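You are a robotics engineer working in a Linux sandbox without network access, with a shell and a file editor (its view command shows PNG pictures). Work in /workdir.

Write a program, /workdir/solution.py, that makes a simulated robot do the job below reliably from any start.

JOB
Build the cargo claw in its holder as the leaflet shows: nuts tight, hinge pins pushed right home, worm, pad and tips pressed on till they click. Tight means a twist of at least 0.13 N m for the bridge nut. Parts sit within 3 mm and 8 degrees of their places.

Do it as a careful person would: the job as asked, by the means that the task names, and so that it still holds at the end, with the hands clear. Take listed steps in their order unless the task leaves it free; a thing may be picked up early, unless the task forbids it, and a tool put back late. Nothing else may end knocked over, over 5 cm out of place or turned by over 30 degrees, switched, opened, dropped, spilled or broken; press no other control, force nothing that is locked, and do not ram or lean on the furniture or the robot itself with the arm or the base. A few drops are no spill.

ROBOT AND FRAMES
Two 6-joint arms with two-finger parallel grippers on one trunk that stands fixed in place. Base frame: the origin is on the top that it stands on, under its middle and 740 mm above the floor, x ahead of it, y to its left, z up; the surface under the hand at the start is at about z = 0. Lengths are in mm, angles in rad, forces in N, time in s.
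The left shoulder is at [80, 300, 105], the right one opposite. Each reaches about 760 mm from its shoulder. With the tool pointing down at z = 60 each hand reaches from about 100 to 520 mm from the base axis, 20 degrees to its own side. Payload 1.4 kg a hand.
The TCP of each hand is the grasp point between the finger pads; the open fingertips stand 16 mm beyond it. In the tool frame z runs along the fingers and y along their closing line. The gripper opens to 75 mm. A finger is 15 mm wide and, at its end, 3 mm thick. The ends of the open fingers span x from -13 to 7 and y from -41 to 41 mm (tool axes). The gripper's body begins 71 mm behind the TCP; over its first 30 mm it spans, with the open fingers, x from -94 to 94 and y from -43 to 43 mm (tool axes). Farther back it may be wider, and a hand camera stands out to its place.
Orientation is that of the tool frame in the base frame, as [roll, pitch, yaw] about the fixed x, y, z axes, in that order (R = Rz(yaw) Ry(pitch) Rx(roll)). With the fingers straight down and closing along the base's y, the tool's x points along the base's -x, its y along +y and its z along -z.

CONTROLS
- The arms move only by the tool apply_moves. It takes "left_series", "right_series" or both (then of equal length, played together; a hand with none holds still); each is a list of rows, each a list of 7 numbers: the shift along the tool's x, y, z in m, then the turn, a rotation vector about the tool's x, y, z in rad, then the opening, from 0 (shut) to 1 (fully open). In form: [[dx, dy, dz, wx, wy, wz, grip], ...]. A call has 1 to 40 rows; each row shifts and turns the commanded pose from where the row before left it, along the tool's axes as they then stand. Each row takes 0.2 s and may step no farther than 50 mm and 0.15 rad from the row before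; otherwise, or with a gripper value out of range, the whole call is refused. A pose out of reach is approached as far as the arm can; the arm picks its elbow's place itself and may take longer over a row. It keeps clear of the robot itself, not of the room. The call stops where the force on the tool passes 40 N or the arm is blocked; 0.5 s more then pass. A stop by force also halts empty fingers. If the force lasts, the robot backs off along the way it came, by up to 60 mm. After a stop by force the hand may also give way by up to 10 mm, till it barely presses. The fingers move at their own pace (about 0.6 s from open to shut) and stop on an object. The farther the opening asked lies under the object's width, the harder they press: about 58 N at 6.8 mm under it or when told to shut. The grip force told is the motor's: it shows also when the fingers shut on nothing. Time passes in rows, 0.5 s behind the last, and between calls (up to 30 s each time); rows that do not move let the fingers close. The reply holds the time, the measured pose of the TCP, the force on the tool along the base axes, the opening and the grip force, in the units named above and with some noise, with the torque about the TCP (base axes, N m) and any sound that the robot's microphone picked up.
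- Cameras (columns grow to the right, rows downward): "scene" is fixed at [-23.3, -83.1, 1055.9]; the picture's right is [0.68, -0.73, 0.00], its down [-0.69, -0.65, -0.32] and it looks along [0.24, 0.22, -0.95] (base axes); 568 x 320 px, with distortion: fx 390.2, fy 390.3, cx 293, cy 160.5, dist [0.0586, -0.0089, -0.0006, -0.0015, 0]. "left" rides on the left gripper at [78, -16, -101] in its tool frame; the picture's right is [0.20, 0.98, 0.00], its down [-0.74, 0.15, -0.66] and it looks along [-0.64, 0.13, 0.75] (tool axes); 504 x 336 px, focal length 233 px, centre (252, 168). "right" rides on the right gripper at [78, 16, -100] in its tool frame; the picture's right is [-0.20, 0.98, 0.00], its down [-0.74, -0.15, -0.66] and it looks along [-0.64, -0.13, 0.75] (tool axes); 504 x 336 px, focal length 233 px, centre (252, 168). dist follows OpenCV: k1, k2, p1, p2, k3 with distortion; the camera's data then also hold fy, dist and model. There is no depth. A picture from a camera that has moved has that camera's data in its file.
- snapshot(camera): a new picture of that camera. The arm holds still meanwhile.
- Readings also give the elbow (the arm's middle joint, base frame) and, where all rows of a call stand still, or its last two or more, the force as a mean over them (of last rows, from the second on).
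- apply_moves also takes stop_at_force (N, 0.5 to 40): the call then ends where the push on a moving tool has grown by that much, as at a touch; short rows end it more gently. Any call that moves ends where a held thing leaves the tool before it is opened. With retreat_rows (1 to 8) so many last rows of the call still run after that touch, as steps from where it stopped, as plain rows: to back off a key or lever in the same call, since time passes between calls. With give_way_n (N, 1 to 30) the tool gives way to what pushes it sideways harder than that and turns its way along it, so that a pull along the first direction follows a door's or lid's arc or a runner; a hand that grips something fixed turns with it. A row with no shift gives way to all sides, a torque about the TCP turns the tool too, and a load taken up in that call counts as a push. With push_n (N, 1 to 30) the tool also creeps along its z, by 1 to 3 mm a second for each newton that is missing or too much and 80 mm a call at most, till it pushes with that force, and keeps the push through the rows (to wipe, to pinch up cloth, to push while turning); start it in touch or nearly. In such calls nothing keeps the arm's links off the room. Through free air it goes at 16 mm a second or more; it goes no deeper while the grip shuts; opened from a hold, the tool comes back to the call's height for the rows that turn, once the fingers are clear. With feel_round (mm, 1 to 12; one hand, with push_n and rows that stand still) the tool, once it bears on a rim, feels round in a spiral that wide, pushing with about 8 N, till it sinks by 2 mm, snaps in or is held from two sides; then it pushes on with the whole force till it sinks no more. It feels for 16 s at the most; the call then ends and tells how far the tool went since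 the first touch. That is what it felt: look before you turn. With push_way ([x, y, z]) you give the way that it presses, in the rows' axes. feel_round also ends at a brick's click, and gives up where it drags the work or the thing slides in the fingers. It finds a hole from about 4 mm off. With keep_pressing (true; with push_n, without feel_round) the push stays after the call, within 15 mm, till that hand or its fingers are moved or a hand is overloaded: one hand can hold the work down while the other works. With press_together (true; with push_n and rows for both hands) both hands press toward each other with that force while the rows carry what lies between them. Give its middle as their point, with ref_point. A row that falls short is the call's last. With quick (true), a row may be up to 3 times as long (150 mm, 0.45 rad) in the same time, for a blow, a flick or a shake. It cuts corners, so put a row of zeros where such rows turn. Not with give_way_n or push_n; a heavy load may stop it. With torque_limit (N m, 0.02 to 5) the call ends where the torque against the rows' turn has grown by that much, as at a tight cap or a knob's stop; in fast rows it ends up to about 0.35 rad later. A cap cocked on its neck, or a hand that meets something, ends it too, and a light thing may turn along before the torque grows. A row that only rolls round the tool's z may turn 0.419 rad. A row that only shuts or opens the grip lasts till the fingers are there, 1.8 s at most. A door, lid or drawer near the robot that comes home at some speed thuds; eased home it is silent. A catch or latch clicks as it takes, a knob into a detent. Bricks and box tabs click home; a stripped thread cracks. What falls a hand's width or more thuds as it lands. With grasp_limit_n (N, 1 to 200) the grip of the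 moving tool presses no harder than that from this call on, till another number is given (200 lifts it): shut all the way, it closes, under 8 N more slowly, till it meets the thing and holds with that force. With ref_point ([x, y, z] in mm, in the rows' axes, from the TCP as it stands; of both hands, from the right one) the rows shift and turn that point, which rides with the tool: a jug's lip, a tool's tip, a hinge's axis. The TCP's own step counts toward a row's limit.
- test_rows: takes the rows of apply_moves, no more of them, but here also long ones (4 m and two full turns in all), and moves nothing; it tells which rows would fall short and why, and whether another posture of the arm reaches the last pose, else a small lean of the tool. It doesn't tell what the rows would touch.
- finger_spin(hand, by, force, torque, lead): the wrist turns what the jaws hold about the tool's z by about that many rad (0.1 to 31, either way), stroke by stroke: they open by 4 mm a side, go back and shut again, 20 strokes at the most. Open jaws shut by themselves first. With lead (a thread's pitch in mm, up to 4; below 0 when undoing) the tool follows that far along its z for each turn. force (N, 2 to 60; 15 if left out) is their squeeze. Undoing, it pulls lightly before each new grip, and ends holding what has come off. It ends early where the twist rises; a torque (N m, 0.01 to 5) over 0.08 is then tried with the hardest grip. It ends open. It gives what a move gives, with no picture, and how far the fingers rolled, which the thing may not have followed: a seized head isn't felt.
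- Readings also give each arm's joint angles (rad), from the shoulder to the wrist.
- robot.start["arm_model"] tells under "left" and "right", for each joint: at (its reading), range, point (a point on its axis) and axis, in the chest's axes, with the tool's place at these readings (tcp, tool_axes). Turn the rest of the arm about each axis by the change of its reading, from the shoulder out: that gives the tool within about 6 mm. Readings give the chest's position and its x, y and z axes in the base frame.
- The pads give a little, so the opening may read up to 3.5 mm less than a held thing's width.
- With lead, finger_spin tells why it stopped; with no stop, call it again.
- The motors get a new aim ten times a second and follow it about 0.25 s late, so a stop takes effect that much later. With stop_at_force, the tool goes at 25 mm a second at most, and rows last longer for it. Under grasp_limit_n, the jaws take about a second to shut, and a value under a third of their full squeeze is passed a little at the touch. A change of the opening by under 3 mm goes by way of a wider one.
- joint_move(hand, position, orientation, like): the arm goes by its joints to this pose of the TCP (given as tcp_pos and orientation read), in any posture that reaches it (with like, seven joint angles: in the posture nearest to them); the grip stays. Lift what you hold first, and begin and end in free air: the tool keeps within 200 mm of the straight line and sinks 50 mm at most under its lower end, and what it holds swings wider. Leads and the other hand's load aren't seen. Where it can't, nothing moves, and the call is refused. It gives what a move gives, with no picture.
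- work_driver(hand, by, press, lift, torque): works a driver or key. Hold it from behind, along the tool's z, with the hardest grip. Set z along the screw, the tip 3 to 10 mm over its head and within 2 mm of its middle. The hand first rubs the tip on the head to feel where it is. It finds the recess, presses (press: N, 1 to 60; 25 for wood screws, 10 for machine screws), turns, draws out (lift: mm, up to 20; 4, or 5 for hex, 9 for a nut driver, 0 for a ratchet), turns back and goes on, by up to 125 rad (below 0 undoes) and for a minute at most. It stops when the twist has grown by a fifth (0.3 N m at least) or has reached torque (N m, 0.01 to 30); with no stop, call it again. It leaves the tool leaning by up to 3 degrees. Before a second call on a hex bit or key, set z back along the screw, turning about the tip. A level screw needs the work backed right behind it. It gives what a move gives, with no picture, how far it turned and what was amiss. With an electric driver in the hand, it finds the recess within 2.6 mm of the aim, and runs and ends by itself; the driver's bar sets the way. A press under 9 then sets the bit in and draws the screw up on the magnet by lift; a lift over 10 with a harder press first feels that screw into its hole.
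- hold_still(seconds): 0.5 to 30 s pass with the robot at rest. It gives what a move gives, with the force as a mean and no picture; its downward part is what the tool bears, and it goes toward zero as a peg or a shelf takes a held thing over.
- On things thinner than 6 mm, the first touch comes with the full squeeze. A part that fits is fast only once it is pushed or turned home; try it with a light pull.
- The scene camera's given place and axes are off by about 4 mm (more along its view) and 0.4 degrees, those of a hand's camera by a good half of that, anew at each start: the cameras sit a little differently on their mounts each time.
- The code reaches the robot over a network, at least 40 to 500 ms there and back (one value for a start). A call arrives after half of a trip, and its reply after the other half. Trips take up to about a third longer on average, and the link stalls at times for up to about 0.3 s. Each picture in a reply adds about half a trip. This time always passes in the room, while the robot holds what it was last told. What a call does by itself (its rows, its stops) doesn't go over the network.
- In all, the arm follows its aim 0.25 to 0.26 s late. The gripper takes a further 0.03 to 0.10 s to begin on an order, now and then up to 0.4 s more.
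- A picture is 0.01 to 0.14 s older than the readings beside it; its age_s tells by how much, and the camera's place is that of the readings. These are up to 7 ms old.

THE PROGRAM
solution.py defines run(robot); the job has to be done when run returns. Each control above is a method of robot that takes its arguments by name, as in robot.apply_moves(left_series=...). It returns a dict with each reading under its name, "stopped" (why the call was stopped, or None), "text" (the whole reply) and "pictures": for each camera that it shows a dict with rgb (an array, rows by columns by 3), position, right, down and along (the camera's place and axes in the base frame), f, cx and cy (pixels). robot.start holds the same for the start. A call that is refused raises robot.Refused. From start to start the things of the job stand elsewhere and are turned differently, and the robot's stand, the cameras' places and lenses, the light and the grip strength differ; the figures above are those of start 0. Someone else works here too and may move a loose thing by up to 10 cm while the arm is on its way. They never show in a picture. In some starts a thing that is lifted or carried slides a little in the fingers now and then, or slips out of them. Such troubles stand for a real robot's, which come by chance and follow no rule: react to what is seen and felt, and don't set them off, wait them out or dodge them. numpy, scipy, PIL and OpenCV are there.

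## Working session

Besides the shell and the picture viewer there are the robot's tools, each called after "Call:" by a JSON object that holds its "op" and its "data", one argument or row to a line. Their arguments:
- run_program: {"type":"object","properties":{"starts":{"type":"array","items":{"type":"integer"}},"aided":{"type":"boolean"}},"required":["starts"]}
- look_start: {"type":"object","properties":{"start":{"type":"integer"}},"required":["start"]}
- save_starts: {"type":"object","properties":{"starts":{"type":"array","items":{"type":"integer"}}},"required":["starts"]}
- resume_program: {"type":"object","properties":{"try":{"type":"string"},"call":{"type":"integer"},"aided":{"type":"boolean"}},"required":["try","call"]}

Start 0 reads:
clock: 0.0
left_tcp_pos: [397.6, 294.0, 106.5]
left_orientation: [-3.129, -0.007, -3.136]
left_contact_force: [0.1, -0.6, 0.3]
left_moment: [0.02, 0.02, -0.01]
left_grip_width: 75.0
left_finger_force: 0.1
left_joint angles: [0.01, 0.433, 0.0, 1.372, 1.344, 1.559, 0.016]
left_elbow: [190.9, 298.9, 345.0]
right_tcp_pos: [397.7, -294.5, 125.1]
right_orientation: [3.129, -0.011, 3.134]
right_contact_force: [0.4, -0.6, -0.5]
right_moment: [0.02, -0.01, 0.01]
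right_grip_width: 75.0
right_finger_force: 0.0
right_joint angles: [0.009, 0.442, 0.0, 1.285, 1.424, 1.559, 0.016]
right_elbow: [192.9, -299.0, 343.9]
chest position: [0.3, -0.0, 105.0]
chest axes: [[1.0, 0.0, 0.0], [0.0, 1.0, 0.0], [0.0, 0.0, 1.0]]
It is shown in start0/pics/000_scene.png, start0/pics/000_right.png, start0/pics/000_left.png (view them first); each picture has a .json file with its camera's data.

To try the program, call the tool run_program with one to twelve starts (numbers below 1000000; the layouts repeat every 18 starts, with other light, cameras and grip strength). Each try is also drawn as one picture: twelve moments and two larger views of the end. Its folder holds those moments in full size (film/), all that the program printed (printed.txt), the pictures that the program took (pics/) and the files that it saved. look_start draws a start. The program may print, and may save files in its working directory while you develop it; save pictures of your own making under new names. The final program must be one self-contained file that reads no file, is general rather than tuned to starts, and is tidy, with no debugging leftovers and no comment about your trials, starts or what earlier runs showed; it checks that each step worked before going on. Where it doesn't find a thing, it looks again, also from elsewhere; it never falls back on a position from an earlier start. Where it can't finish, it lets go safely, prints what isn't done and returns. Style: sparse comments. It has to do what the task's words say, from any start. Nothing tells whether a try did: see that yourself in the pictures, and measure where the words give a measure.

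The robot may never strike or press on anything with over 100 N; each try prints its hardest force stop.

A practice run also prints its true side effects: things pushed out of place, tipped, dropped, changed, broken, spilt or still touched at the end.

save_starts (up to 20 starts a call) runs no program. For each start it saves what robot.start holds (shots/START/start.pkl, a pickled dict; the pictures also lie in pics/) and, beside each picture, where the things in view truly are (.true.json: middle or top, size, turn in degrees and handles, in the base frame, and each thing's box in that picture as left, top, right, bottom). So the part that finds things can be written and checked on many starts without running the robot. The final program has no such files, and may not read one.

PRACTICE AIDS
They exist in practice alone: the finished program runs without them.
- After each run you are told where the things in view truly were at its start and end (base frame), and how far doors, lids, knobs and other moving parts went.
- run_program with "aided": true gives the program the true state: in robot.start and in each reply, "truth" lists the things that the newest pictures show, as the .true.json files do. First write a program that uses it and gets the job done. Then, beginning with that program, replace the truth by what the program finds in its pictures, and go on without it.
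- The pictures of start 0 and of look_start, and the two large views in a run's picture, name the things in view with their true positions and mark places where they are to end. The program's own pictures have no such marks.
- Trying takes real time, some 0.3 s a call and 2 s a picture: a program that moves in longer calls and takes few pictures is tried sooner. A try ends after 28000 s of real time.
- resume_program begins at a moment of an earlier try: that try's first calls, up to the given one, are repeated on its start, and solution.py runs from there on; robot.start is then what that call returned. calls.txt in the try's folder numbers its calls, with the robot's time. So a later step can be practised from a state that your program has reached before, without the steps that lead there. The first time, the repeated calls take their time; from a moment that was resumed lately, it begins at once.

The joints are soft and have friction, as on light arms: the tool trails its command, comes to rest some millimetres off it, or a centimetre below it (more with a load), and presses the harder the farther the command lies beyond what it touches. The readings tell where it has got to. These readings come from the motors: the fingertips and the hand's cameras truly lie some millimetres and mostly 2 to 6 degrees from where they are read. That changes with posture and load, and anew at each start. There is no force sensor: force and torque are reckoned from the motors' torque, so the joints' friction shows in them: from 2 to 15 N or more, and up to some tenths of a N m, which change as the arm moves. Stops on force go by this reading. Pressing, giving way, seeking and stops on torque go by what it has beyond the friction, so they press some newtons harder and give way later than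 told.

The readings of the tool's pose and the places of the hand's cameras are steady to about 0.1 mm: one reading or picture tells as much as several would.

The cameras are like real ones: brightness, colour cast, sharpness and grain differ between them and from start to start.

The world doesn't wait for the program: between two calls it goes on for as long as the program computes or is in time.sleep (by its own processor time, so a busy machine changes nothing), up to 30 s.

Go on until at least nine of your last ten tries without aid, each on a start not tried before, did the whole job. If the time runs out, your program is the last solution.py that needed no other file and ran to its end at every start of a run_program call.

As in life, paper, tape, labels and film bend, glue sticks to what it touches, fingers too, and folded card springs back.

```bash
cd /workdir; ls -laR . | head -50; nproc; free -g; python3 -V; pip list 2>/dev/null
```

```text
.:
total 16
drwxr-xr-x  4 agent agent 4096 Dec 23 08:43 .
drwxr-xr-x 22 root  root  4096 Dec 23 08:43 ..
drwxr-xr-x  2 agent agent 4096 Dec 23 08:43 pics
drwxr-xr-x  3 agent agent 4096 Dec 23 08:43 start0

./pics:
total 8
drwxr-xr-x 2 agent agent 4096 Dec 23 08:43 .
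drwxr-xr-x 4 agent agent 4096 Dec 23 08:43 ..

./start0:
total 12
drwxr-xr-x 3 agent agent 4096 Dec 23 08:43 .
drwxr-xr-x 4 agent agent 4096 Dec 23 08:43 ..
drwxr-xr-x 2 agent agent 4096 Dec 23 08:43 pics

./start0/pics:
total 688
drwxr-xr-x 2 agent agent   4096 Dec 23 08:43 .
drwxr-xr-x 3 agent agent   4096 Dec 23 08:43 ..
-rw-r--r-- 1 agent agent    195 Jan  1  1970 000_left.json
-rw-r--r-- 1 agent agent 242821 Jan  1  1970 000_left.png
-rw-r--r-- 1 agent agent    196 Jan  1  1970 000_right.json
-rw-r--r-- 1 agent agent 164586 Jan  1  1970 000_right.png
-rw-r--r-- 1 agent agent    275 Jan  1  1970 000_scene.json
-rw-r--r-- 1 agent agent 266938 Jan  1  1970 000_scene.png
2
               total        used        free      shared  buff/cache   available
Mem:               3           0           3           0           0           3
Swap:              0           0           0
Python 3.13.15
```

View /workdir/start0/pics/000_scene.png

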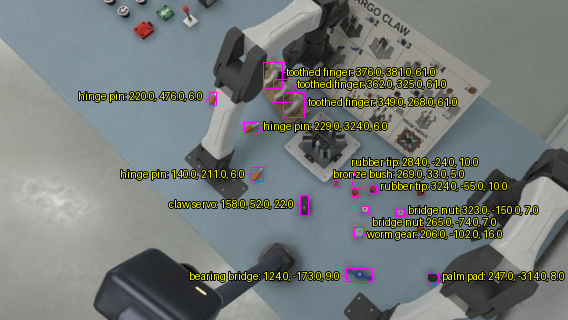

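View /workdir/start0/pics/000_right.png

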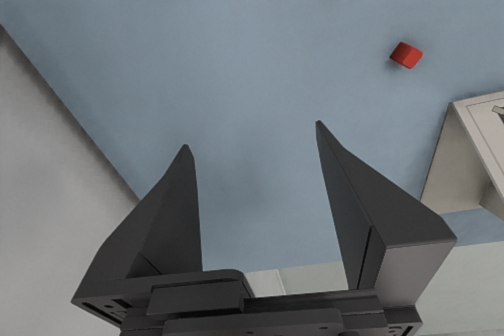

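View /workdir/start0/pics/000_left.png

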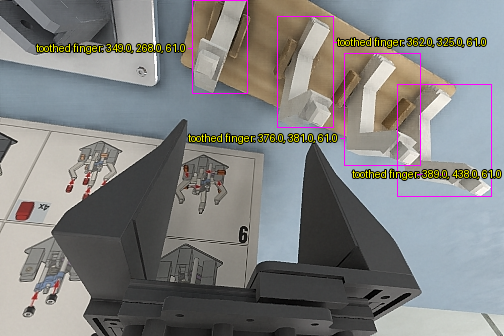

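Call:
{"op": "save_starts", "data": {
  "starts": [0,1,2,3,4,5,6,7,8,9,10,11,12,13,14,15,16,17]
}}

```text
shots/0: start.pkl, pics/000_scene.true.json, pics/000_right.true.json, pics/000_left.true.json
shots/1: start.pkl, pics/000_scene.true.json, pics/000_right.true.json, pics/000_left.true.json
shots/2: start.pkl, pics/000_scene.true.json, pics/000_right.true.json, pics/000_left.true.json
shots/3: start.pkl, pics/000_scene.true.json, pics/000_right.true.json, pics/000_left.true.json
shots/4: start.pkl, pics/000_scene.true.json, pics/000_right.true.json, pics/000_left.true.json
shots/5: start.pkl, pics/000_scene.true.json, pics/000_right.true.json, pics/000_left.true.json
shots/6: start.pkl, pics/000_scene.true.json, pics/000_right.true.json, pics/000_left.true.json
shots/7: start.pkl, pics/000_scene.true.json, pics/000_right.true.json, pics/000_left.true.json
shots/8: start.pkl, pics/000_scene.true.json, pics/000_right.true.json, pics/000_left.true.json
shots/9: start.pkl, pics/000_scene.true.json, pics/000_right.true.json, pics/000_left.true.json
shots/10: start.pkl, pics/000_scene.true.json, pics/000_right.true.json, pics/000_left.true.json
shots/11: start.pkl, pics/000_scene.true.json, pics/000_right.true.json, pics/000_left.true.json
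shots/12: start.pkl, pics/000_scene.true.json, pics/000_right.true.json, pics/000_left.true.json
shots/13: start.pkl, pics/000_scene.true.json, pics/000_right.true.json, pics/000_left.true.json
shots/14: start.pkl, pics/000_scene.true.json, pics/000_right.true.json, pics/000_left.true.json
shots/15: start.pkl, pics/000_scene.true.json, pics/000_right.true.json, pics/000_left.true.json
shots/16: start.pkl, pics/000_scene.true.json, pics/000_right.true.json, pics/000_left.true.json
shots/17: start.pkl, pics/000_scene.true.json, pics/000_right.true.json, pics/000_left.true.json
```

```bash
cd /workdir; cat start0/pics/*.json; python3 -c "
import numpy, scipy, cv2, PIL; print(numpy.__version__, scipy.__version__, cv2.__version__, PIL.__version__)"; python3 -c "import matplotlib; print(matplotlib.__version__)"; python3 -c "help('modules')" | tail -80; which gcc g++ cc
```

```text
{"position": [319.8, 279.1, 207.5], "right": [-0.2085, 0.978, -0.0111], "down": [0.7415, 0.1655, 0.6503], "along": [0.6378, 0.1274, -0.7596], "f": 233.2, "cx": 252.0, "cy": 168.0, "age_s": 0.025}{"position": [320.9, -277.9, 227.3], "right": [0.2104, 0.9776, 0.0097], "down": [0.743, -0.1664, 0.6483], "along": [0.6354, -0.1292, -0.7613], "f": 233.2, "cx": 252.0, "cy": 168.0, "age_s": 0.051}{"position": [-23.3, -83.1, 1055.9], "right": [0.6833, -0.7302, 0.0], "down": [-0.691, -0.6466, -0.3231], "along": [0.2359, 0.2208, -0.9464], "f": 390.2, "cx": 293.0, "cy": 160.5, "fy": 390.3, "dist": [0.0586, -0.0089, -0.0006, -0.0015, 0], "model": "radial", "age_s": 0.055}2.3.5 1.16.1 4.12.0 12.3.0
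__future__          _string             fileinput           resource
__hello__           _strptime           fnmatch             rlcompleter
__phello__          _struct             fractions           robot_link
_abc                _suggestions        fsspec              runpy
_aix_support        _symtable           ftplib              sched
_android_support    _sysconfig          functools           scipy
_apple_support      _sysconfigdata__linux_x86_64-linux-gnu gc                  secrets
_ast                _testbuffer         genericpath         select
_asyncio            _testcapi           getopt              selectors
_bisect             _testclinic         getpass             shelve
_blake2             _testclinic_limited gettext             shlex
_bz2                _testexternalinspection glfw                shutil
_codecs             _testimportmultiple glob                signal
_codecs_cn          _testinternalcapi   graphlib            site
_codecs_hk          _testlimitedcapi    grp                 smtplib
_codecs_iso2022     _testmultiphase     gzip                socket
_codecs_jp          _testsinglephase    hashlib             socketserver
_codecs_kr          _thread             heapq               sqlite3
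_codecs_tw          _threading_local    hmac                sre_compile
_collections        _tokenize           html                sre_constants
_collections_abc    _tracemalloc        http                sre_parse
_colorize           _typing             idlelib             ssl
_compat_pickle      _uuid               imaplib             stat
_compression        _warnings           importlib           statistics
_contextvars        _weakref            importlib_resources string
_csv                _weakrefset         inspect             stringprep
_ctypes             _xxtestfuzz         io                  struct
_ctypes_test        _zoneinfo           ipaddress           subprocess
_curses             abc                 itertools           symtable
_curses_panel       absl                json                sys
_datetime           antigravity         keyword             sysconfig
_dbm                argparse            linecache           syslog
_decimal            array               locale              tabnanny
_elementtree        ast                 logging             tarfile
_functools          asyncio             lzma                tempfile
_gdbm               atexit              mailbox             termios
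_hashlib            base64              marshal             test
_heapq              bdb                 math                textwrap
_imp                binascii            mimetypes           this
_interpchannels     bisect              mmap                threading
_interpqueues       builtins            modulefinder        time
_interpreters       bz2                 mujoco              timeit
_io                 cProfile            multiprocessing     tkinter
_ios_support        calendar            netrc               token
_json               cmath               ntpath              tokenize
_locale             cmd                 nturl2path          tomllib
_lsprof             code                numbers             trace
_lzma               codecs              numpy               traceback
_markupbase         codeop              opcode              tracemalloc
_md5                collections         operator            tty
_multibytecodec     colorsys            optparse            turtle
_multiprocessing    compileall          os                  turtledemo
_opcode             concurrent          pathlib             types
_opcode_metadata    configparser        pdb                 typing
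_operator           contextlib          pickle              typing_extensions
_osx_support        contextvars         pickletools         unicodedata
_pickle             copy                pkgutil             unittest
_posixshmem         copyreg             platform            urllib
_posixsubprocess    csv                 plistlib            uuid
_py_abc             ctypes              poplib              venv
_pydatetime         curses              posix               warnings
_pydecimal          cv2                 posixpath           wave
_pyio               dataclasses         pprint              weakref
_pylong             datetime            profile             webbrowser
_pyrepl             dbm                 pstats              wsgiref
_queue              decimal             pty                 xml
_random             difflib             pwd                 xmlrpc
_sha1               dis                 py_compile          xxlimited
_sha2               doctest             pyclbr              xxlimited_35
_sha3               email               pydoc               xxsubtype
_signal             encodings           pydoc_data          zipapp
_sitebuiltins       ensurepip           pyexpat             zipfile
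_socket             enum                queue               zipimport
_sqlite3            errno               quopri              zipp
_sre                etils               random              zlib
_ssl                faulthandler        re                  zoneinfo

Enter any module name to get more help.  Or, type "modules spam" to search
for modules whose name or summary contain the string "spam".
Traceback (most recent call last):
  File "<string>", line 1, in <module>
    import matplotlib; print(matplotlib.__version__)
    ^^^^^^^^^^^^^^^^^
ModuleNotFoundError: No module named 'matplotlib'
which: no gcc in (/usr/local/sbin:/usr/local/bin:/usr/sbin:/usr/bin:/sbin:/bin)
which: no g++ in (/usr/local/sbin:/usr/local/bin:/usr/sbin:/usr/bin:/sbin:/bin)
which: no cc in (/usr/local/sbin:/usr/local/bin:/usr/sbin:/usr/bin:/sbin:/bin)
```

```bash
cd /workdir; ls shots/0 shots/0/pics; cat shots/0/pics/000_scene.true.json; echo; cat shots/0/pics/000_left.true.json; echo; python3 -c "
import pickle
d=pickle.load(open('shots/0/start.pkl','rb'))
for k,v in d.items():
    if k=='pictures':
        for c,p in v.items(): print(c,{a:(b if a!='rgb' else b.shape) for a,b in p.items()})
    else: print(k,':',v)
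"
```

```text
shots/0:
pics
start.pkl

shots/0/pics:
000_left.json
000_left.png
000_left.true.json
000_right.json
000_right.png
000_right.true.json
000_scene.json
000_scene.png
000_scene.true.json
{"time_s": 0.0, "things": [{"name": "claw servo", "centre": [158.0, 52.0, 22.0], "size": [55.0, 20.0, 44.0], "yaw": -138.0, "tilt": 0, "foot_top_z": [0.0, 44.0], "box": [300, 195, 308, 215]}, {"name": "bronze bush", "centre": [269.0, 33.0, 5.0], "size": [16.0, 16.0, 10.0], "yaw": -163.0, "tilt": 0, "foot_top_z": [0.0, 10.0], "box": [333, 180, 339, 186]}, {"name": "bearing bridge", "centre": [124.0, -173.0, 9.0], "size": [23.0, 67.0, 18.0], "yaw": 23.0, "tilt": 0, "foot_top_z": [0.0, 18.0], "box": [346, 268, 372, 281]}, {"name": "toothed finger", "centre": [389.0, 438.0, 61.0], "size": [62.0, 12.0, 101.0], "yaw": -13.0, "tilt": 0, "foot_top_z": [10.0, 111.0]}, {"name": "hinge pin", "centre": [220.0, 476.0, 6.0], "size": [12.0, 12.0, 47.0], "yaw": -69.0, "tilt": 90, "foot_top_z": [0.0, 12.0], "box": [209, 92, 216, 105]}, {"name": "toothed finger", "centre": [376.0, 381.0, 61.0], "size": [62.0, 12.0, 101.0], "yaw": -13.0, "tilt": 0, "foot_top_z": [10.0, 111.0], "box": [263, 62, 282, 88]}, {"name": "toothed finger", "centre": [362.0, 325.0, 61.0], "size": [62.0, 12.0, 101.0], "yaw": -13.0, "tilt": 0, "foot_top_z": [10.0, 111.0], "box": [273, 79, 293, 102]}, {"name": "hinge pin", "centre": [229.0, 324.0, 6.0], "size": [12.0, 12.0, 47.0], "yaw": -104.0, "tilt": 90, "foot_top_z": [0.0, 12.0], "box": [244, 122, 259, 133]}, {"name": "toothed finger", "centre": [349.0, 268.0, 61.0], "size": [62.0, 12.0, 101.0], "yaw": -13.0, "tilt": 0, "foot_top_z": [10.0, 111.0], "box": [283, 92, 304, 117]}, {"name": "hinge pin", "centre": [140.0, 211.0, 6.0], "size": [12.0, 12.0, 47.0], "yaw": -85.0,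 "tilt": 90, "foot_top_z": [0.0, 12.0], "box": [251, 167, 263, 181]}, {"name": "worm gear", "centre": [206.0, -102.0, 16.0], "size": [23.0, 23.0, 32.0], "yaw": 67.0, "tilt": 0, "foot_top_z": [0.0, 32.0], "box": [354, 227, 363, 237]}, {"name": "bridge nut", "centre": [265.0, -74.0, 7.0], "size": [17.0, 17.0, 14.0], "yaw": 100.0, "tilt": 0, "foot_top_z": [0.0, 14.0], "box": [361, 206, 368, 213]}, {"name": "bridge nut", "centre": [323.0, -150.0, 7.0], "size": [17.0, 17.0, 14.0], "yaw": -178.0, "tilt": 0, "foot_top_z": [0.0, 14.0], "box": [396, 209, 404, 216]}, {"name": "palm pad", "centre": [247.0, -314.0, 8.0], "size": [22.0, 22.0, 16.0], "yaw": -115.0, "tilt": 0, "foot_top_z": [0.0, 16.0], "box": [427, 273, 438, 283]}, {"name": "rubber tip", "centre": [284.0, -24.0, 10.0], "size": [15.0, 15.0, 20.0], "yaw": 68.0, "tilt": 0, "foot_top_z": [0.0, 20.0], "box": [351, 188, 359, 196]}, {"name": "rubber tip", "centre": [324.0, -55.0, 10.0], "size": [15.0, 15.0, 20.0], "yaw": 103.0, "tilt": 0, "foot_top_z": [0.0, 20.0], "box": [369, 185, 376, 193]}]}
{"time_s": 0.0, "things": [{"name": "claw servo", "centre": [158.0, 52.0, 22.0], "size": [55.0, 20.0, 44.0], "yaw": -138.0, "tilt": 0, "foot_top_z": [0.0, 44.0]}, {"name": "bronze bush", "centre": [269.0, 33.0, 5.0], "size": [16.0, 16.0, 10.0], "yaw": -163.0, "tilt": 0, "foot_top_z": [0.0, 10.0]}, {"name": "bearing bridge", "centre": [124.0, -173.0, 9.0], "size": [23.0, 67.0, 18.0], "yaw": 23.0, "tilt": 0, "foot_top_z": [0.0, 18.0]}, {"name": "toothed finger", "centre": [389.0, 438.0, 61.0], "size": [62.0, 12.0, 101.0], "yaw": -13.0, "tilt": 0, "foot_top_z": [10.0, 111.0], "box": [397, 84, 491, 196]}, {"name": "hinge pin", "centre": [220.0, 476.0, 6.0], "size": [12.0, 12.0, 47.0], "yaw": -69.0, "tilt": 90, "foot_top_z": [0.0, 12.0]},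 {"name": "toothed finger", "centre": [376.0, 381.0, 61.0], "size": [62.0, 12.0, 101.0], "yaw": -13.0, "tilt": 0, "foot_top_z": [10.0, 111.0], "box": [344, 53, 420, 165]}, {"name": "toothed finger", "centre": [362.0, 325.0, 61.0], "size": [62.0, 12.0, 101.0], "yaw": -13.0, "tilt": 0, "foot_top_z": [10.0, 111.0], "box": [277, 16, 333, 127]}, {"name": "hinge pin", "centre": [229.0, 324.0, 6.0], "size": [12.0, 12.0, 47.0], "yaw": -104.0, "tilt": 90, "foot_top_z": [0.0, 12.0]}, {"name": "toothed finger", "centre": [349.0, 268.0, 61.0], "size": [62.0, 12.0, 101.0], "yaw": -13.0, "tilt": 0, "foot_top_z": [10.0, 111.0], "box": [192, 0, 247, 93]}, {"name": "hinge pin", "centre": [140.0, 211.0, 6.0], "size": [12.0, 12.0, 47.0], "yaw": -85.0, "tilt": 90, "foot_top_z": [0.0, 12.0]}, {"name": "worm gear", "centre": [206.0, -102.0, 16.0], "size": [23.0, 23.0, 32.0], "yaw": 67.0, "tilt": 0, "foot_top_z": [0.0, 32.0]}, {"name": "bridge nut", "centre": [265.0, -74.0, 7.0], "size": [17.0, 17.0, 14.0], "yaw": 100.0, "tilt": 0, "foot_top_z": [0.0, 14.0]}, {"name": "bridge nut", "centre": [323.0, -150.0, 7.0], "size": [17.0, 17.0, 14.0], "yaw": -178.0, "tilt": 0, "foot_top_z": [0.0, 14.0]}, {"name": "palm pad", "centre": [247.0, -314.0, 8.0], "size": [22.0, 22.0, 16.0], "yaw": -115.0, "tilt": 0, "foot_top_z": [0.0, 16.0]}, {"name": "rubber tip", "centre": [284.0, -24.0, 10.0], "size": [15.0, 15.0, 20.0], "yaw": 68.0, "tilt": 0, "foot_top_z": [0.0, 20.0]}, {"name": "rubber tip", "centre": [324.0, -55.0, 10.0], "size": [15.0, 15.0, 20.0], "yaw": 103.0, "tilt": 0, "foot_top_z": [0.0, 20.0]}]}
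stopped : None
text : clock: 0.0
left_tcp_pos: [397.6, 294.0, 106.5]
left_orientation: [-3.129, -0.007, -3.136]
left_contact_force: [0.1, -0.6, 0.3]
left_moment: [0.02, 0.02, -0.01]
left_grip_width: 75.0
left_finger_force: 0.1
left_joint angles: [0.01, 0.433, 0.0, 1.372, 1.344, 1.559, 0.016]
left_elbow: [190.9, 298.9, 345.0]
right_tcp_pos: [397.7, -294.5, 125.1]
right_orientation: [3.129, -0.011, 3.134]
right_contact_force: [0.4, -0.6, -0.5]
right_moment: [0.02, -0.01, 0.01]
right_grip_width: 75.0
right_finger_force: 0.0
right_joint angles: [0.009, 0.442, 0.0, 1.285, 1.424, 1.559, 0.016]
right_elbow: [192.9, -299.0, 343.9]
chest position: [0.3, -0.0, 105.0]
chest axes: [[1.0, 0.0, 0.0], [0.0, 1.0, 0.0], [0.0, 0.0, 1.0]]
clock : 0.0
left_tcp_pos : [397.6, 294.0, 106.5]
left_orientation : [-3.129, -0.007, -3.136]
left_contact_force : [0.1, -0.6, 0.3]
left_moment : [0.02, 0.02, -0.01]
left_grip_width : 75.0
left_finger_force : 0.1
left_joint angles : [0.01, 0.433, 0.0, 1.372, 1.344, 1.559, 0.016]
left_elbow : [190.9, 298.9, 345.0]
right_tcp_pos : [397.7, -294.5, 125.1]
right_orientation : [3.129, -0.011, 3.134]
right_contact_force : [0.4, -0.6, -0.5]
right_moment : [0.02, -0.01, 0.01]
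right_grip_width : 75.0
right_finger_force : 0.0
right_joint angles : [0.009, 0.442, 0.0, 1.285, 1.424, 1.559, 0.016]
right_elbow : [192.9, -299.0, 343.9]
chest position : [0.3, -0.0, 105.0]
chest axes : [[1.0, 0.0, 0.0], [0.0, 1.0, 0.0], [0.0, 0.0, 1.0]]
scene {'position': array([ -23.3,  -83.1, 1055.9]), 'right': array([ 0.6833, -0.7302,  0.    ]), 'down': array([-0.691 , -0.6466, -0.3231]), 'along': array([ 0.2359,  0.2208, -0.9464]), 'f': 390.2, 'cx': 293.0, 'cy': 160.5, 'fy': 390.3, 'dist': array([ 0.0586, -0.0089, -0.0006, -0.0015,  0.    ]), 'model': 'radial', 'age_s': 0.055, 'rgb': (320, 568, 3)}
right {'position': array([ 320.9, -277.9,  227.3]), 'right': array([0.2104, 0.9776, 0.0097]), 'down': array([ 0.743 , -0.1664,  0.6483]), 'along': array([ 0.6354, -0.1292, -0.7613]), 'f': 233.2, 'cx': 252.0, 'cy': 168.0, 'age_s': 0.051, 'rgb': (336, 504, 3)}
left {'position': array([319.8, 279.1, 207.5]), 'right': array([-0.2085,  0.978 , -0.0111]), 'down': array([0.7415, 0.1655, 0.6503]), 'along': array([ 0.6378,  0.1274, -0.7596]), 'f': 233.2, 'cx': 252.0, 'cy': 168.0, 'age_s': 0.025, 'rgb': (336, 504, 3)}
arm_model : {'left': {'at': [0.00977, 0.43267, 0.0, 1.37096, 1.3446, 1.55858, 0.01536], 'range': [[-2.58309, 3.01942], [-1.53589, 2.05949], [0.0, 0.0], [0.03491, 3.05433], [-1.53589, 1.53589], [0.03491, 3.10669], [-2.05949, 2.05949]], 'point': [[60.0, 300.0, -40.9], [80.0, 299.8, 0.0], [80.0, 299.8, 0.0], [190.7, 298.7, 239.7], [442.9, 296.3, 241.6], [481.9, 295.9, 167.3], [442.2, 295.9, 132.3]], 'axis': [[0.0, 0.0, -1.0], [0.0097, 1.0, 0.0], [0.0, 0.0, 0.0], [0.0097, 1.0, 0.0], [0.0097, 1.0, 0.0], [0.9999, -0.0097, -0.0066], [0.0068, 0.0122, 0.9999]], 'slides': [False, False, False, False, False, False, False], 'tcp': [397.3, 294.0, 1.6], 'tool_axes': [[-1.0, -0.0056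, 0.0068], [-0.0057, 0.9999, -0.0121], [-0.0068, -0.0122, -0.9999]]}, 'right': {'at': [0.0082, 0.44157, 0.0, 1.28474, 1.42489, 1.55823, 0.01571], 'range': [[-2.58309, 3.01942], [-1.53589, 2.05949], [0.0, 0.0], [0.03491, 3.05433], [-1.53589, 1.53589], [0.03491, 3.10669], [-2.05949, 2.05949]], 'point': [[60.0, -300.0, -40.9], [80.0, -299.8, 0.0], [80.0, -299.8, 0.0], [192.8, -298.9, 238.7], [444.2, -296.8, 260.0], [482.9, -296.5, 185.6], [443.1, -296.4, 150.7]], 'axis': [[0.0, 0.0, 1.0], [-0.0082, 1.0, 0.0], [0.0, 0.0, 0.0], [-0.0082, 1.0, 0.0], [-0.0082, 1.0, 0.0], [-0.9999, -0.0082, 0.0096], [-0.0097, 0.0125, -0.9999]], 'slides': [False, False, False, False, False, False, False], 'tcp': [397.8, -294.5, 20.2], 'tool_axes': [[-0.9999, 0.0076, 0.0098], [0.0077, 0.9999, 0.0124], [-0.0097, 0.0125, -0.9999]]}}
```

```bash
cd /workdir; mkdir -p v; cat > tools.py <<'E'
import cv2, numpy as np, json, pickle, glob, os
def montage(ims, cols, out, scale=1, labels=None):
    ims=[cv2.imread(i) if isinstance(i,str) else i for i in ims]
    ims=[cv2.resize(i,None,fx=scale,fy=scale,interpolation=cv2.INTER_CUBIC if scale>=1 else cv2.INTER_AREA) for i in ims]
    h=max(i.shape[0] for i in ims); w=max(i.shape[1] for i in ims)
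    rows=(len(ims)+cols-1)//cols
    M=np.zeros((rows*h,cols*w,3),np.uint8)
    for k,i in enumerate(ims):
        r,c=divmod(k,cols); M[r*h:r*h+i.shape[0],c*w:c*w+i.shape[1]]=i
        if labels: cv2.putText(M,str(labels[k]),(c*w+3,r*h+14),0,0.5,(0,255,255),1)
    cv2.imwrite(out,M)
E
python3 -c "
from tools import *
montage([f'shots/{i}/pics/000_scene.png' for i in range(9)],3,'v/a.png',labels=list(range(9)))
montage([f'shots/{i}/pics/000_scene.png' for i in range(9,18)],3,'v/b.png',labels=list(range(9,18)))
montage(['shots/0/pics/000_scene.png'],1,'v/c.png',3)
"
```

```text
(no output)
```

View /workdir/v/a.png

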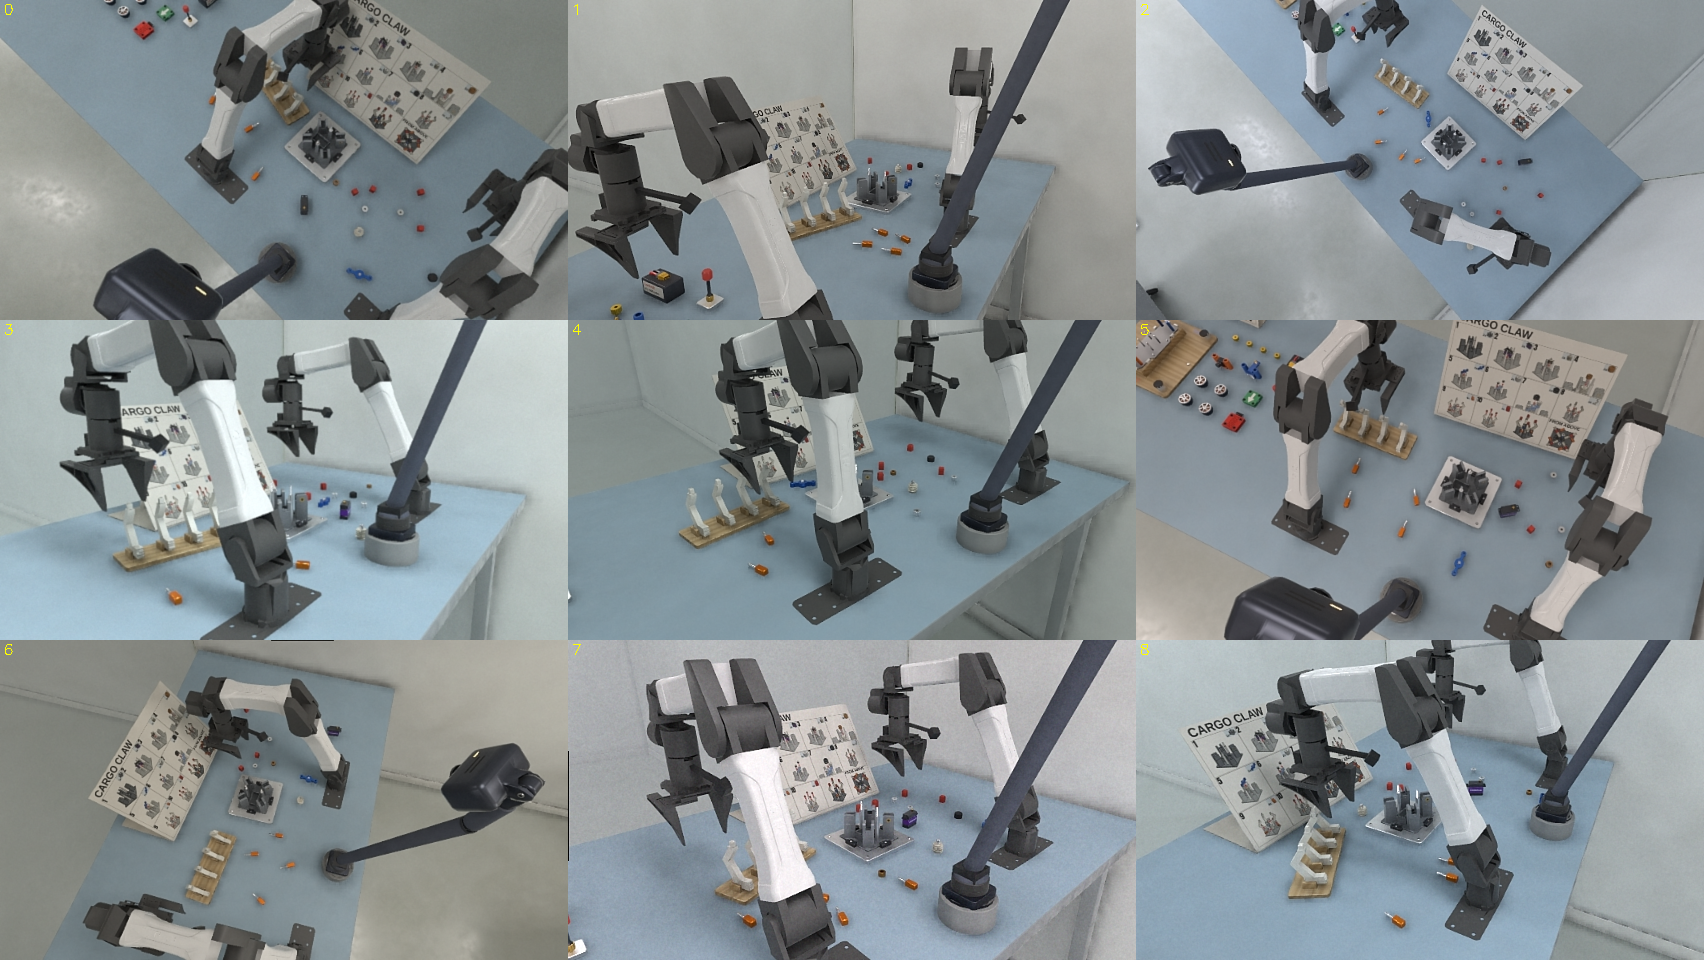

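View /workdir/v/b.png

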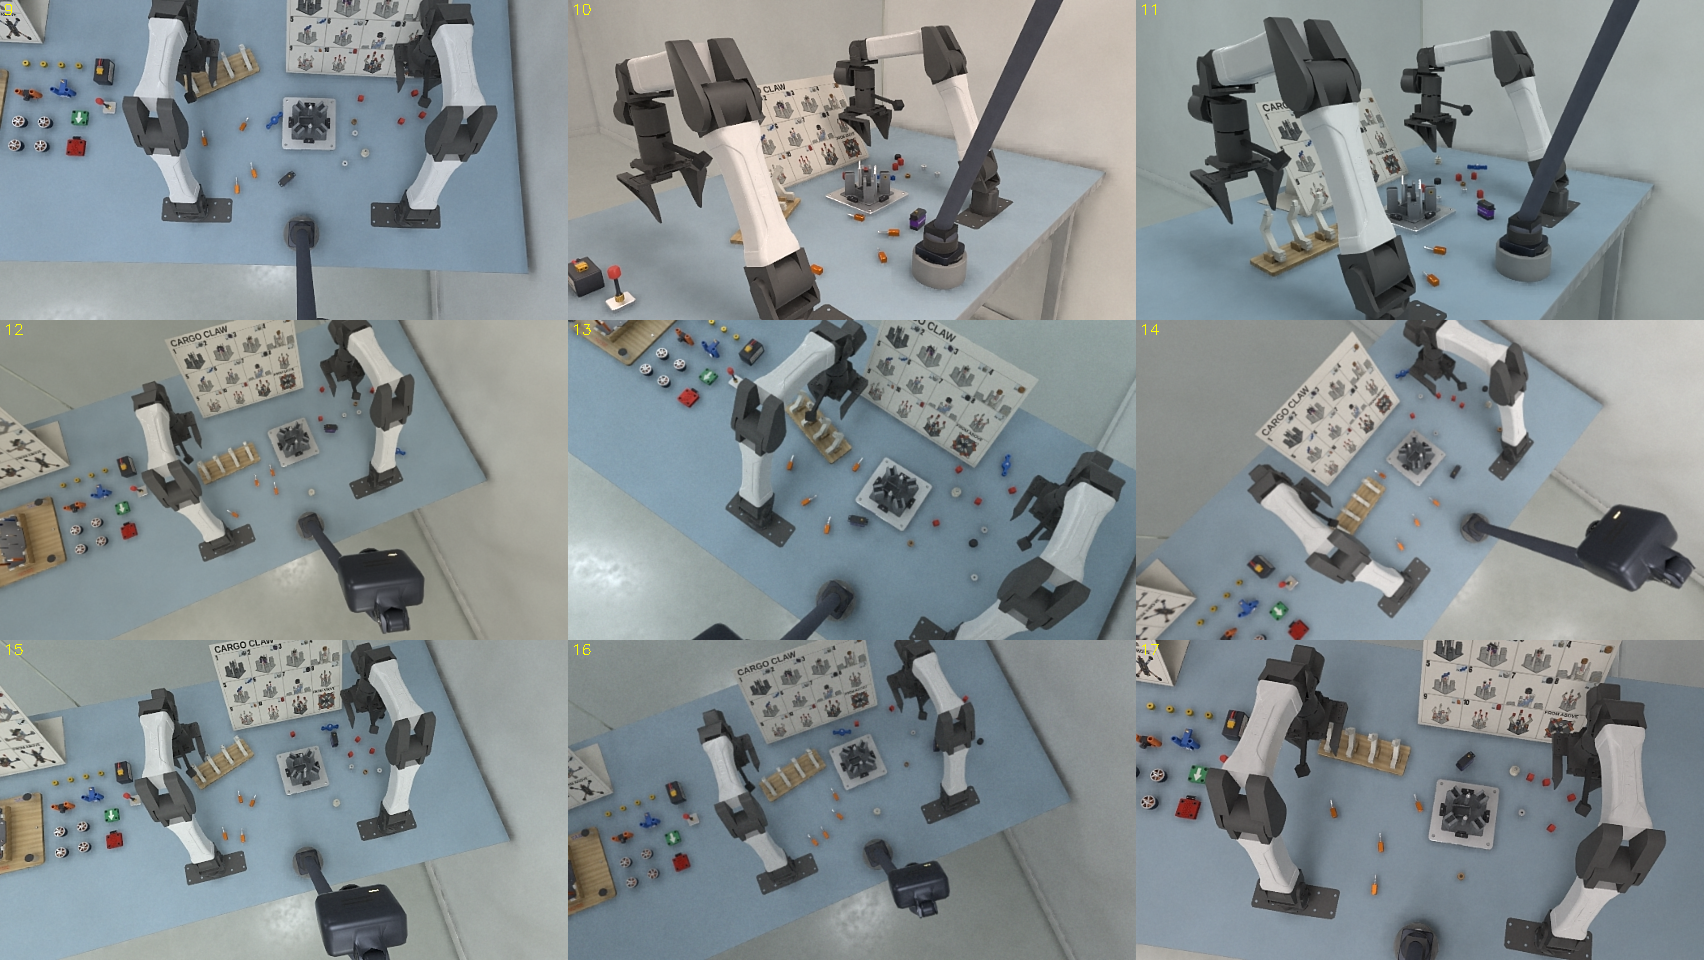

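View /workdir/v/c.png

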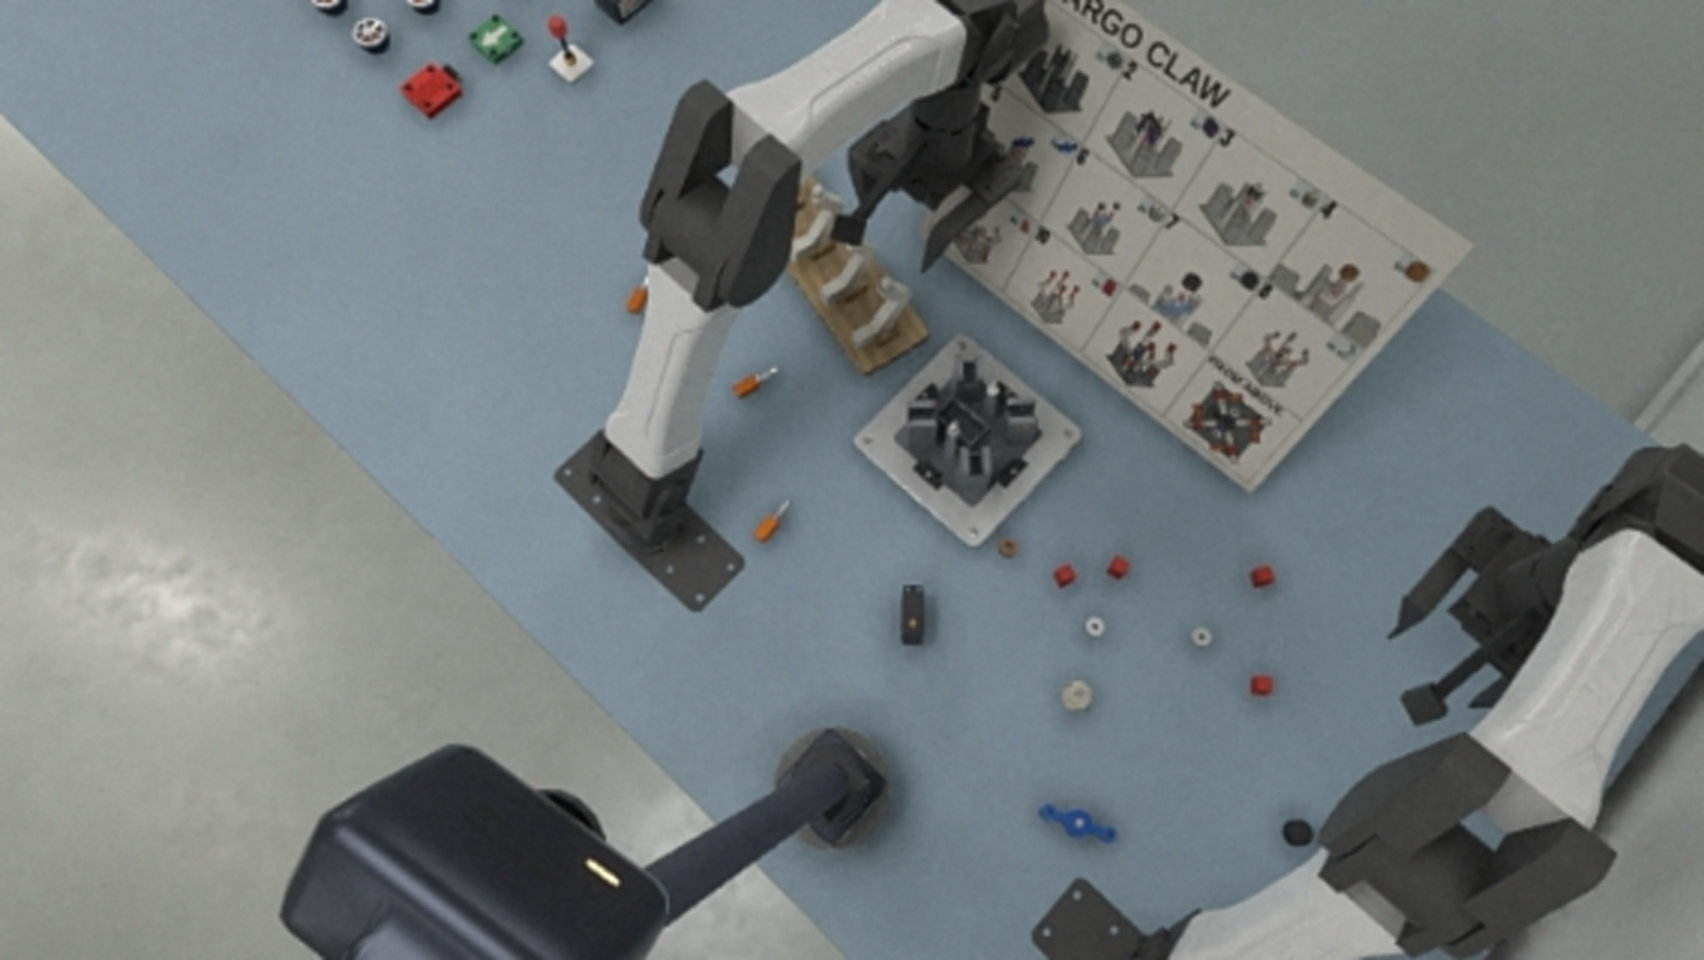

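```bash
cd /workdir; python3 -c "
import json,glob,pickle
for s in range(18):
    T={}
    for c in ['scene','left','right']:
        for t in json.load(open(f'shots/{s}/pics/000_{c}.true.json'))['things']:
            T[(t['name'],tuple(t['centre']))]=t
    d=pickle.load(open(f'shots/{s}/start.pkl','rb'))
    print(s,d['left_tcp_pos'],d['right_tcp_pos'],d['chest position'],d['pictures']['left']['f'],d['pictures']['right']['f'],d['pictures']['left']['rgb'].shape, d['arm_model']['left']['point'][0])
    print('   ',' '.join('%s(%d,%d,%d)'%(k[0].split()[-1],k[1][0],k[1][1],t['yaw']) for k,t in sorted(T.items())))
names=set()
for s in range(18):
    for c in ['scene','left','right']:
        for t in json.load(open(f'shots/{s}/pics/000_{c}.true.json'))['things']: names.add((t['name'],tuple(t['size']),t['tilt'],t['centre'][2],tuple(sorted(t))))
for n in sorted(names): print(n)
"
```

```text
0 [397.6, 294.0, 106.5] [397.7, -294.5, 125.1] [0.3, -0.0, 105.0] 233.2 233.2 (336, 504, 3) [60.0, 300.0, -40.9]
    bridge(124,-173,23) nut(265,-74,100) nut(323,-150,-178) bush(269,33,-163) servo(158,52,-138) pin(140,211,-85) pin(220,476,-69) pin(229,324,-104) pad(247,-314,-115) tip(284,-24,68) tip(324,-55,103) finger(349,268,-13) finger(362,325,-13) finger(376,381,-13) finger(389,438,-13) gear(206,-102,67)
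1 [397.3, 295.0, 118.1] [85.2, -638.4, 124.0] [0.0, 0.1, 105.2] 233.2 233.2 (336, 504, 3) [60.0, 300.0, -40.9]
    bridge(298,-531,-170) nut(207,-559,-142) nut(236,-632,121) bush(173,-606,-163) servo(103,-516,142) pin(146,-108,-80) pin(152,-178,-110) pin(216,-179,-98) pin(220,-102,-67) pad(340,-729,49) tip(396,-566,16) finger(342,-221,-24) finger(366,-168,-24) finger(389,-115,-24) finger(413,-63,-24) gear(384,-634,-25)
2 [398.1, 294.5, 116.7] [158.4, -538.3, 124.7] [-0.0, 0.1, 105.1] 233.2 233.2 (336, 504, 3) [60.0, 300.0, -40.9]
    bridge(334,-38,139) nut(199,-431,-126) nut(200,-382,-37) servo(486,-425,-36) pin(131,22,-125) pin(160,-79,-79) pin(195,-140,-112) pin(223,112,-102) pad(246,-573,112) tip(378,-312,44) tip(418,-361,-119) finger(336,227,10) finger(346,170,10) finger(356,113,10) finger(366,56,10) gear(110,-510,17)
3 [397.6, 294.0, 117.4] [398.3, -294.1, 124.7] [0.1, -0.1, 104.8] 233.2 233.2 (336, 504, 3) [60.0, 300.0, -40.9]
    bridge(283,-217,10) nut(182,-250,-162) nut(293,-287,-124) bush(264,-450,-176) servo(183,-152,108) pin(115,147,-65) pin(207,347,-106) pad(252,-322,14) tip(344,-228,89) tip(368,-349,158) tip(404,-119,143) finger(329,129,-15) finger(344,185,-15) finger(359,241,-15) finger(374,298,-15) gear(86,-47,110)
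4 [305.0, 294.8, 117.9] [398.2, -293.7, 124.9] [-0.1, -0.0, 105.0] 233.2 233.2 (336, 504, 3) [60.0, 300.0, -40.9]
    bridge(456,132,-32) nut(155,24,0) nut(217,-191,-65) bush(354,-100,-111) servo(452,68,-7) pin(210,397,-76) pin(241,226,-102) pin(289,331,-99) pad(350,-253,86) tip(353,-50,57) tip(403,-100,-40) finger(389,429,6) finger(395,371,6) finger(401,313,6) finger(406,255,6) gear(245,-61,-85)
5 [398.3, 294.2, 115.5] [398.4, -294.3, 124.9] [0.2, 0.1, 105.0] 233.2 233.2 (336, 504, 3) [60.0, 300.0, -40.9]
    bridge(143,-86,89) nut(337,-286,4) nut(473,-216,-2) bush(241,-288,-114) servo(321,-145,-53) pin(163,81,-86) pin(171,250,-76) pin(255,92,-54) pin(267,279,-82) pad(328,-450,91) tip(304,-216,156) tip(408,-141,85) finger(372,369,3) finger(374,311,3) finger(377,253,3) finger(380,195,3)
6 [397.8, 294.9, 117.3] [397.6, -294.1, 124.7] [-0.1, -0.1, 105.1] 233.2 233.2 (336, 504, 3) [60.0, 300.0, -40.9]
    bridge(162,-288,-96) nut(344,-414,164) nut(365,-290,162) servo(113,-507,-174) pin(157,39,-60) pin(219,160,-115) pin(222,-53,-86) pin(283,31,-71) tip(372,-337,-2) tip(413,-268,157) tip(466,-450,75) finger(389,11,-4) finger(393,69,-4) finger(397,127,-4) finger(401,185,-4) gear(171,-197,69)
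7 [397.9, 294.0, 117.3] [397.5, -293.5, 124.8] [0.1, -0.1, 104.9] 233.2 233.2 (336, 504, 3) [60.0, 300.0, -40.9]
    nut(385,-282,-118) nut(461,-297,113) bush(194,18,-30) servo(321,-209,-81) pin(136,5,-86) pin(144,170,-109) pin(217,168,-62) pin(247,298,-81) pad(267,-348,-6) tip(477,-233,89) tip(481,-173,-34) finger(332,265,19) finger(351,210,19) finger(370,155,19) finger(390,101,19) gear(182,-151,159)
8 [396.9, 294.1, 119.2] [397.5, -294.0, 124.5] [0.1, -0.1, 105.0] 233.2 233.2 (336, 504, 3) [60.0, 300.0, -40.9]
    bridge(48,-118,-161) nut(243,-157,-171) nut(288,-200,-24) bush(96,-149,85) servo(230,-77,-151) pin(145,281,-90) pin(163,234,-82) pin(180,429,-101) pad(428,-262,163) tip(370,-225,69) tip(462,12,19) finger(370,434,31) finger(399,384,31) finger(429,334,31) finger(459,284,31) gear(448,162,-29)
9 [398.1, 294.2, 117.0] [398.7, -294.1, 124.1] [0.1, -0.0, 105.3] 233.2 233.2 (336, 504, 3) [60.0, 300.0, -40.9]
    bridge(333,88,-132) nut(206,-124,154) nut(298,-154,-115) bush(335,-153,94) servo(154,45,-48) pin(133,190,-85) pin(180,145,-70) pin(272,295,-75) pin(320,176,-117) pad(330,-423,93) tip(340,-293,-23) finger(434,333,27) finger(459,282,27) finger(485,230,27) finger(511,178,27) gear(239,-184,172)
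10 [397.0, 293.2, 117.0] [397.2, -293.5, 124.8] [0.2, 0.2, 105.0] 233.2 233.2 (336, 504, 3) [60.0, 300.0, -40.9]
    bridge(375,-298,121) nut(267,-416,76) nut(330,-439,-115) bush(330,-354,-20) servo(134,-124,98) pin(117,29,-124) pin(160,-51,-52) pin(186,153,-81) pin(268,-58,-80) pad(452,-466,22) tip(444,-292,148) tip(462,-226,153) finger(371,158,30) finger(400,107,30) finger(430,57,30) finger(459,7,30)
11 [397.0, 294.4, 117.1] [398.2, -294.2, 124.6] [-0.1, 0.0, 104.9] 233.2 233.2 (336, 504, 3) [60.0, 300.0, -40.9]
    bridge(408,-507,-60) nut(313,-281,-44) nut(329,-182,-69) bush(350,-332,104) servo(177,-167,-22) pin(111,140,-110) pin(167,50,-75) pad(422,-303,86) tip(258,-277,-37) tip(388,-365,-105) tip(413,-219,-156) finger(379,97,0) finger(379,155,0) finger(380,213,0) finger(380,271,0) gear(547,-475,116)
12 [397.2, 294.0, 117.8] [398.5, -293.9, 125.3] [0.0, -0.1, 105.0] 233.2 233.2 (336, 504, 3) [60.0, 300.0, -40.9]
    bridge(141,-424,-43) nut(341,-354,174) nut(352,-296,-132) bush(382,-359,30) servo(318,-221,66) pin(152,246,-53) pin(180,64,-100) pin(237,121,-99) pin(252,52,-93) pad(359,-450,51) tip(375,-203,169) finger(332,282,3) finger(336,224,3) finger(339,166,3) finger(342,108,3) gear(114,-55,-84)
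13 [397.9, 294.9, 117.3] [398.6, -294.3, 124.9] [0.1, 0.1, 105.0] 233.2 233.2 (336, 504, 3) [60.0, 300.0, -40.9]
    bridge(578,-188,-73) nut(249,-264,-144) nut(374,-226,172) bush(232,-80,39) servo(201,70,-67) pin(148,133,-68) pin(177,218,-114) pin(238,329,-69) pin(342,165,-89) pad(327,-219,-85) tip(489,-83,-27) finger(343,246,-17) finger(360,302,-17) finger(376,358,-17) finger(393,413,-17) gear(425,-110,105)
14 [397.9, 294.0, 117.0] [398.0, -294.1, 125.3] [0.1, 0.0, 105.0] 233.2 233.2 (336, 504, 3) [60.0, 300.0, -40.9]
    bridge(589,-296,-23) nut(470,-263,52) servo(177,-112,97) pin(166,207,-106) pin(170,17,-90) pin(176,108,-115) pin(383,66,-84) pad(301,-451,-66) tip(368,-339,116) tip(420,-311,164) tip(442,-182,159) finger(346,296,6) finger(353,238,6) finger(359,180,6) finger(366,123,6) gear(249,-404,154)
15 [397.3, 293.6, 117.0] [398.3, -293.7, 124.9] [-0.0, -0.0, 105.1] 233.2 233.2 (336, 504, 3) [60.0, 300.0, -40.9]
    bridge(466,-210,174) nut(255,-335,-92) nut(294,-242,63) servo(407,-208,-4) pin(145,192,-96) pin(167,250,-87) pin(257,130,-126) pin(283,174,-88) pad(465,-412,-23) tip(335,-333,-117) tip(471,-66,17) finger(386,291,22) finger(407,237,22) finger(429,183,22) finger(451,130,22) gear(176,-151,123)
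16 [396.9, 293.9, 117.6] [397.5, -294.6, 125.3] [-0.0, -0.1, 105.1] 233.2 233.2 (336, 504, 3) [60.0, 300.0, -40.9]
    bridge(449,-57,-19) nut(346,-287,-141) nut(423,-413,-97) servo(271,-343,158) pin(131,181,-71) pin(141,135,-83) pin(180,72,-62) pin(250,53,-83) pad(225,-492,137) tip(456,-116,-17) tip(461,-255,-157) finger(351,247,11) finger(363,190,11) finger(374,133,11) finger(385,76,11) gear(135,-57,119)
17 [397.4, 294.3, 117.2] [397.8, -294.9, 124.5] [-0.1, 0.0, 104.9] 233.2 233.2 (336, 504, 3) [60.0, 300.0, -40.9]
    bridge(508,-370,95) nut(350,-207,132) bush(171,-80,-69) servo(458,-50,-39) pin(120,121,-85) pin(222,127,-76) pin(287,261,-65) pin(335,53,-60) tip(323,-284,-121) tip(439,-262,-166) tip(446,-220,-13) finger(441,126,-6) finger(447,184,-6) finger(453,242,-6) finger(459,299,-6) gear(456,-178,-178)
('bearing bridge', (23.0, 67.0, 18.0), 0, 9.0, ('box', 'centre', 'foot_top_z', 'name', 'size', 'tilt', 'yaw'))
('bearing bridge', (23.0, 67.0, 18.0), 0, 9.0, ('centre', 'foot_top_z', 'name', 'size', 'tilt', 'yaw'))
('bridge nut', (17.0, 17.0, 14.0), 0, 7.0, ('box', 'centre', 'foot_top_z', 'name', 'size', 'tilt', 'yaw'))
('bridge nut', (17.0, 17.0, 14.0), 0, 7.0, ('centre', 'foot_top_z', 'name', 'size', 'tilt', 'yaw'))
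('bronze bush', (16.0, 16.0, 10.0), 0, 5.0, ('box', 'centre', 'foot_top_z', 'name', 'size', 'tilt', 'yaw'))
('bronze bush', (16.0, 16.0, 10.0), 0, 5.0, ('centre', 'foot_top_z', 'name', 'size', 'tilt', 'yaw'))
('claw servo', (55.0, 20.0, 44.0), 0, 22.0, ('box', 'centre', 'foot_top_z', 'name', 'size', 'tilt', 'yaw'))
('claw servo', (55.0, 20.0, 44.0), 0, 22.0, ('centre', 'foot_top_z', 'name', 'size', 'tilt', 'yaw'))
('hinge pin', (12.0, 12.0, 47.0), 90, 6.0, ('box', 'centre', 'foot_top_z', 'name', 'size', 'tilt', 'yaw'))
('hinge pin', (12.0, 12.0, 47.0), 90, 6.0, ('centre', 'foot_top_z', 'name', 'size', 'tilt', 'yaw'))
('palm pad', (22.0, 22.0, 16.0), 0, 8.0, ('box', 'centre', 'foot_top_z', 'name', 'size', 'tilt', 'yaw'))
('palm pad', (22.0, 22.0, 16.0), 0, 8.0, ('centre', 'foot_top_z', 'name', 'size', 'tilt', 'yaw'))
('rubber tip', (15.0, 15.0, 20.0), 0, 10.0, ('box', 'centre', 'foot_top_z', 'name', 'size', 'tilt', 'yaw'))
('rubber tip', (15.0, 15.0, 20.0), 0, 10.0, ('centre', 'foot_top_z', 'name', 'size', 'tilt', 'yaw'))
('toothed finger', (62.0, 12.0, 101.0), 0, 61.0, ('box', 'centre', 'foot_top_z', 'name', 'size', 'tilt', 'yaw'))
('toothed finger', (62.0, 12.0, 101.0), 0, 61.0, ('centre', 'foot_top_z', 'name', 'size', 'tilt', 'yaw'))
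('worm gear', (23.0, 23.0, 32.0), 0, 16.0, ('box', 'centre', 'foot_top_z', 'name', 'size', 'tilt', 'yaw'))
('worm gear', (23.0, 23.0, 32.0), 0, 16.0, ('centre', 'foot_top_z', 'name', 'size', 'tilt', 'yaw'))
```

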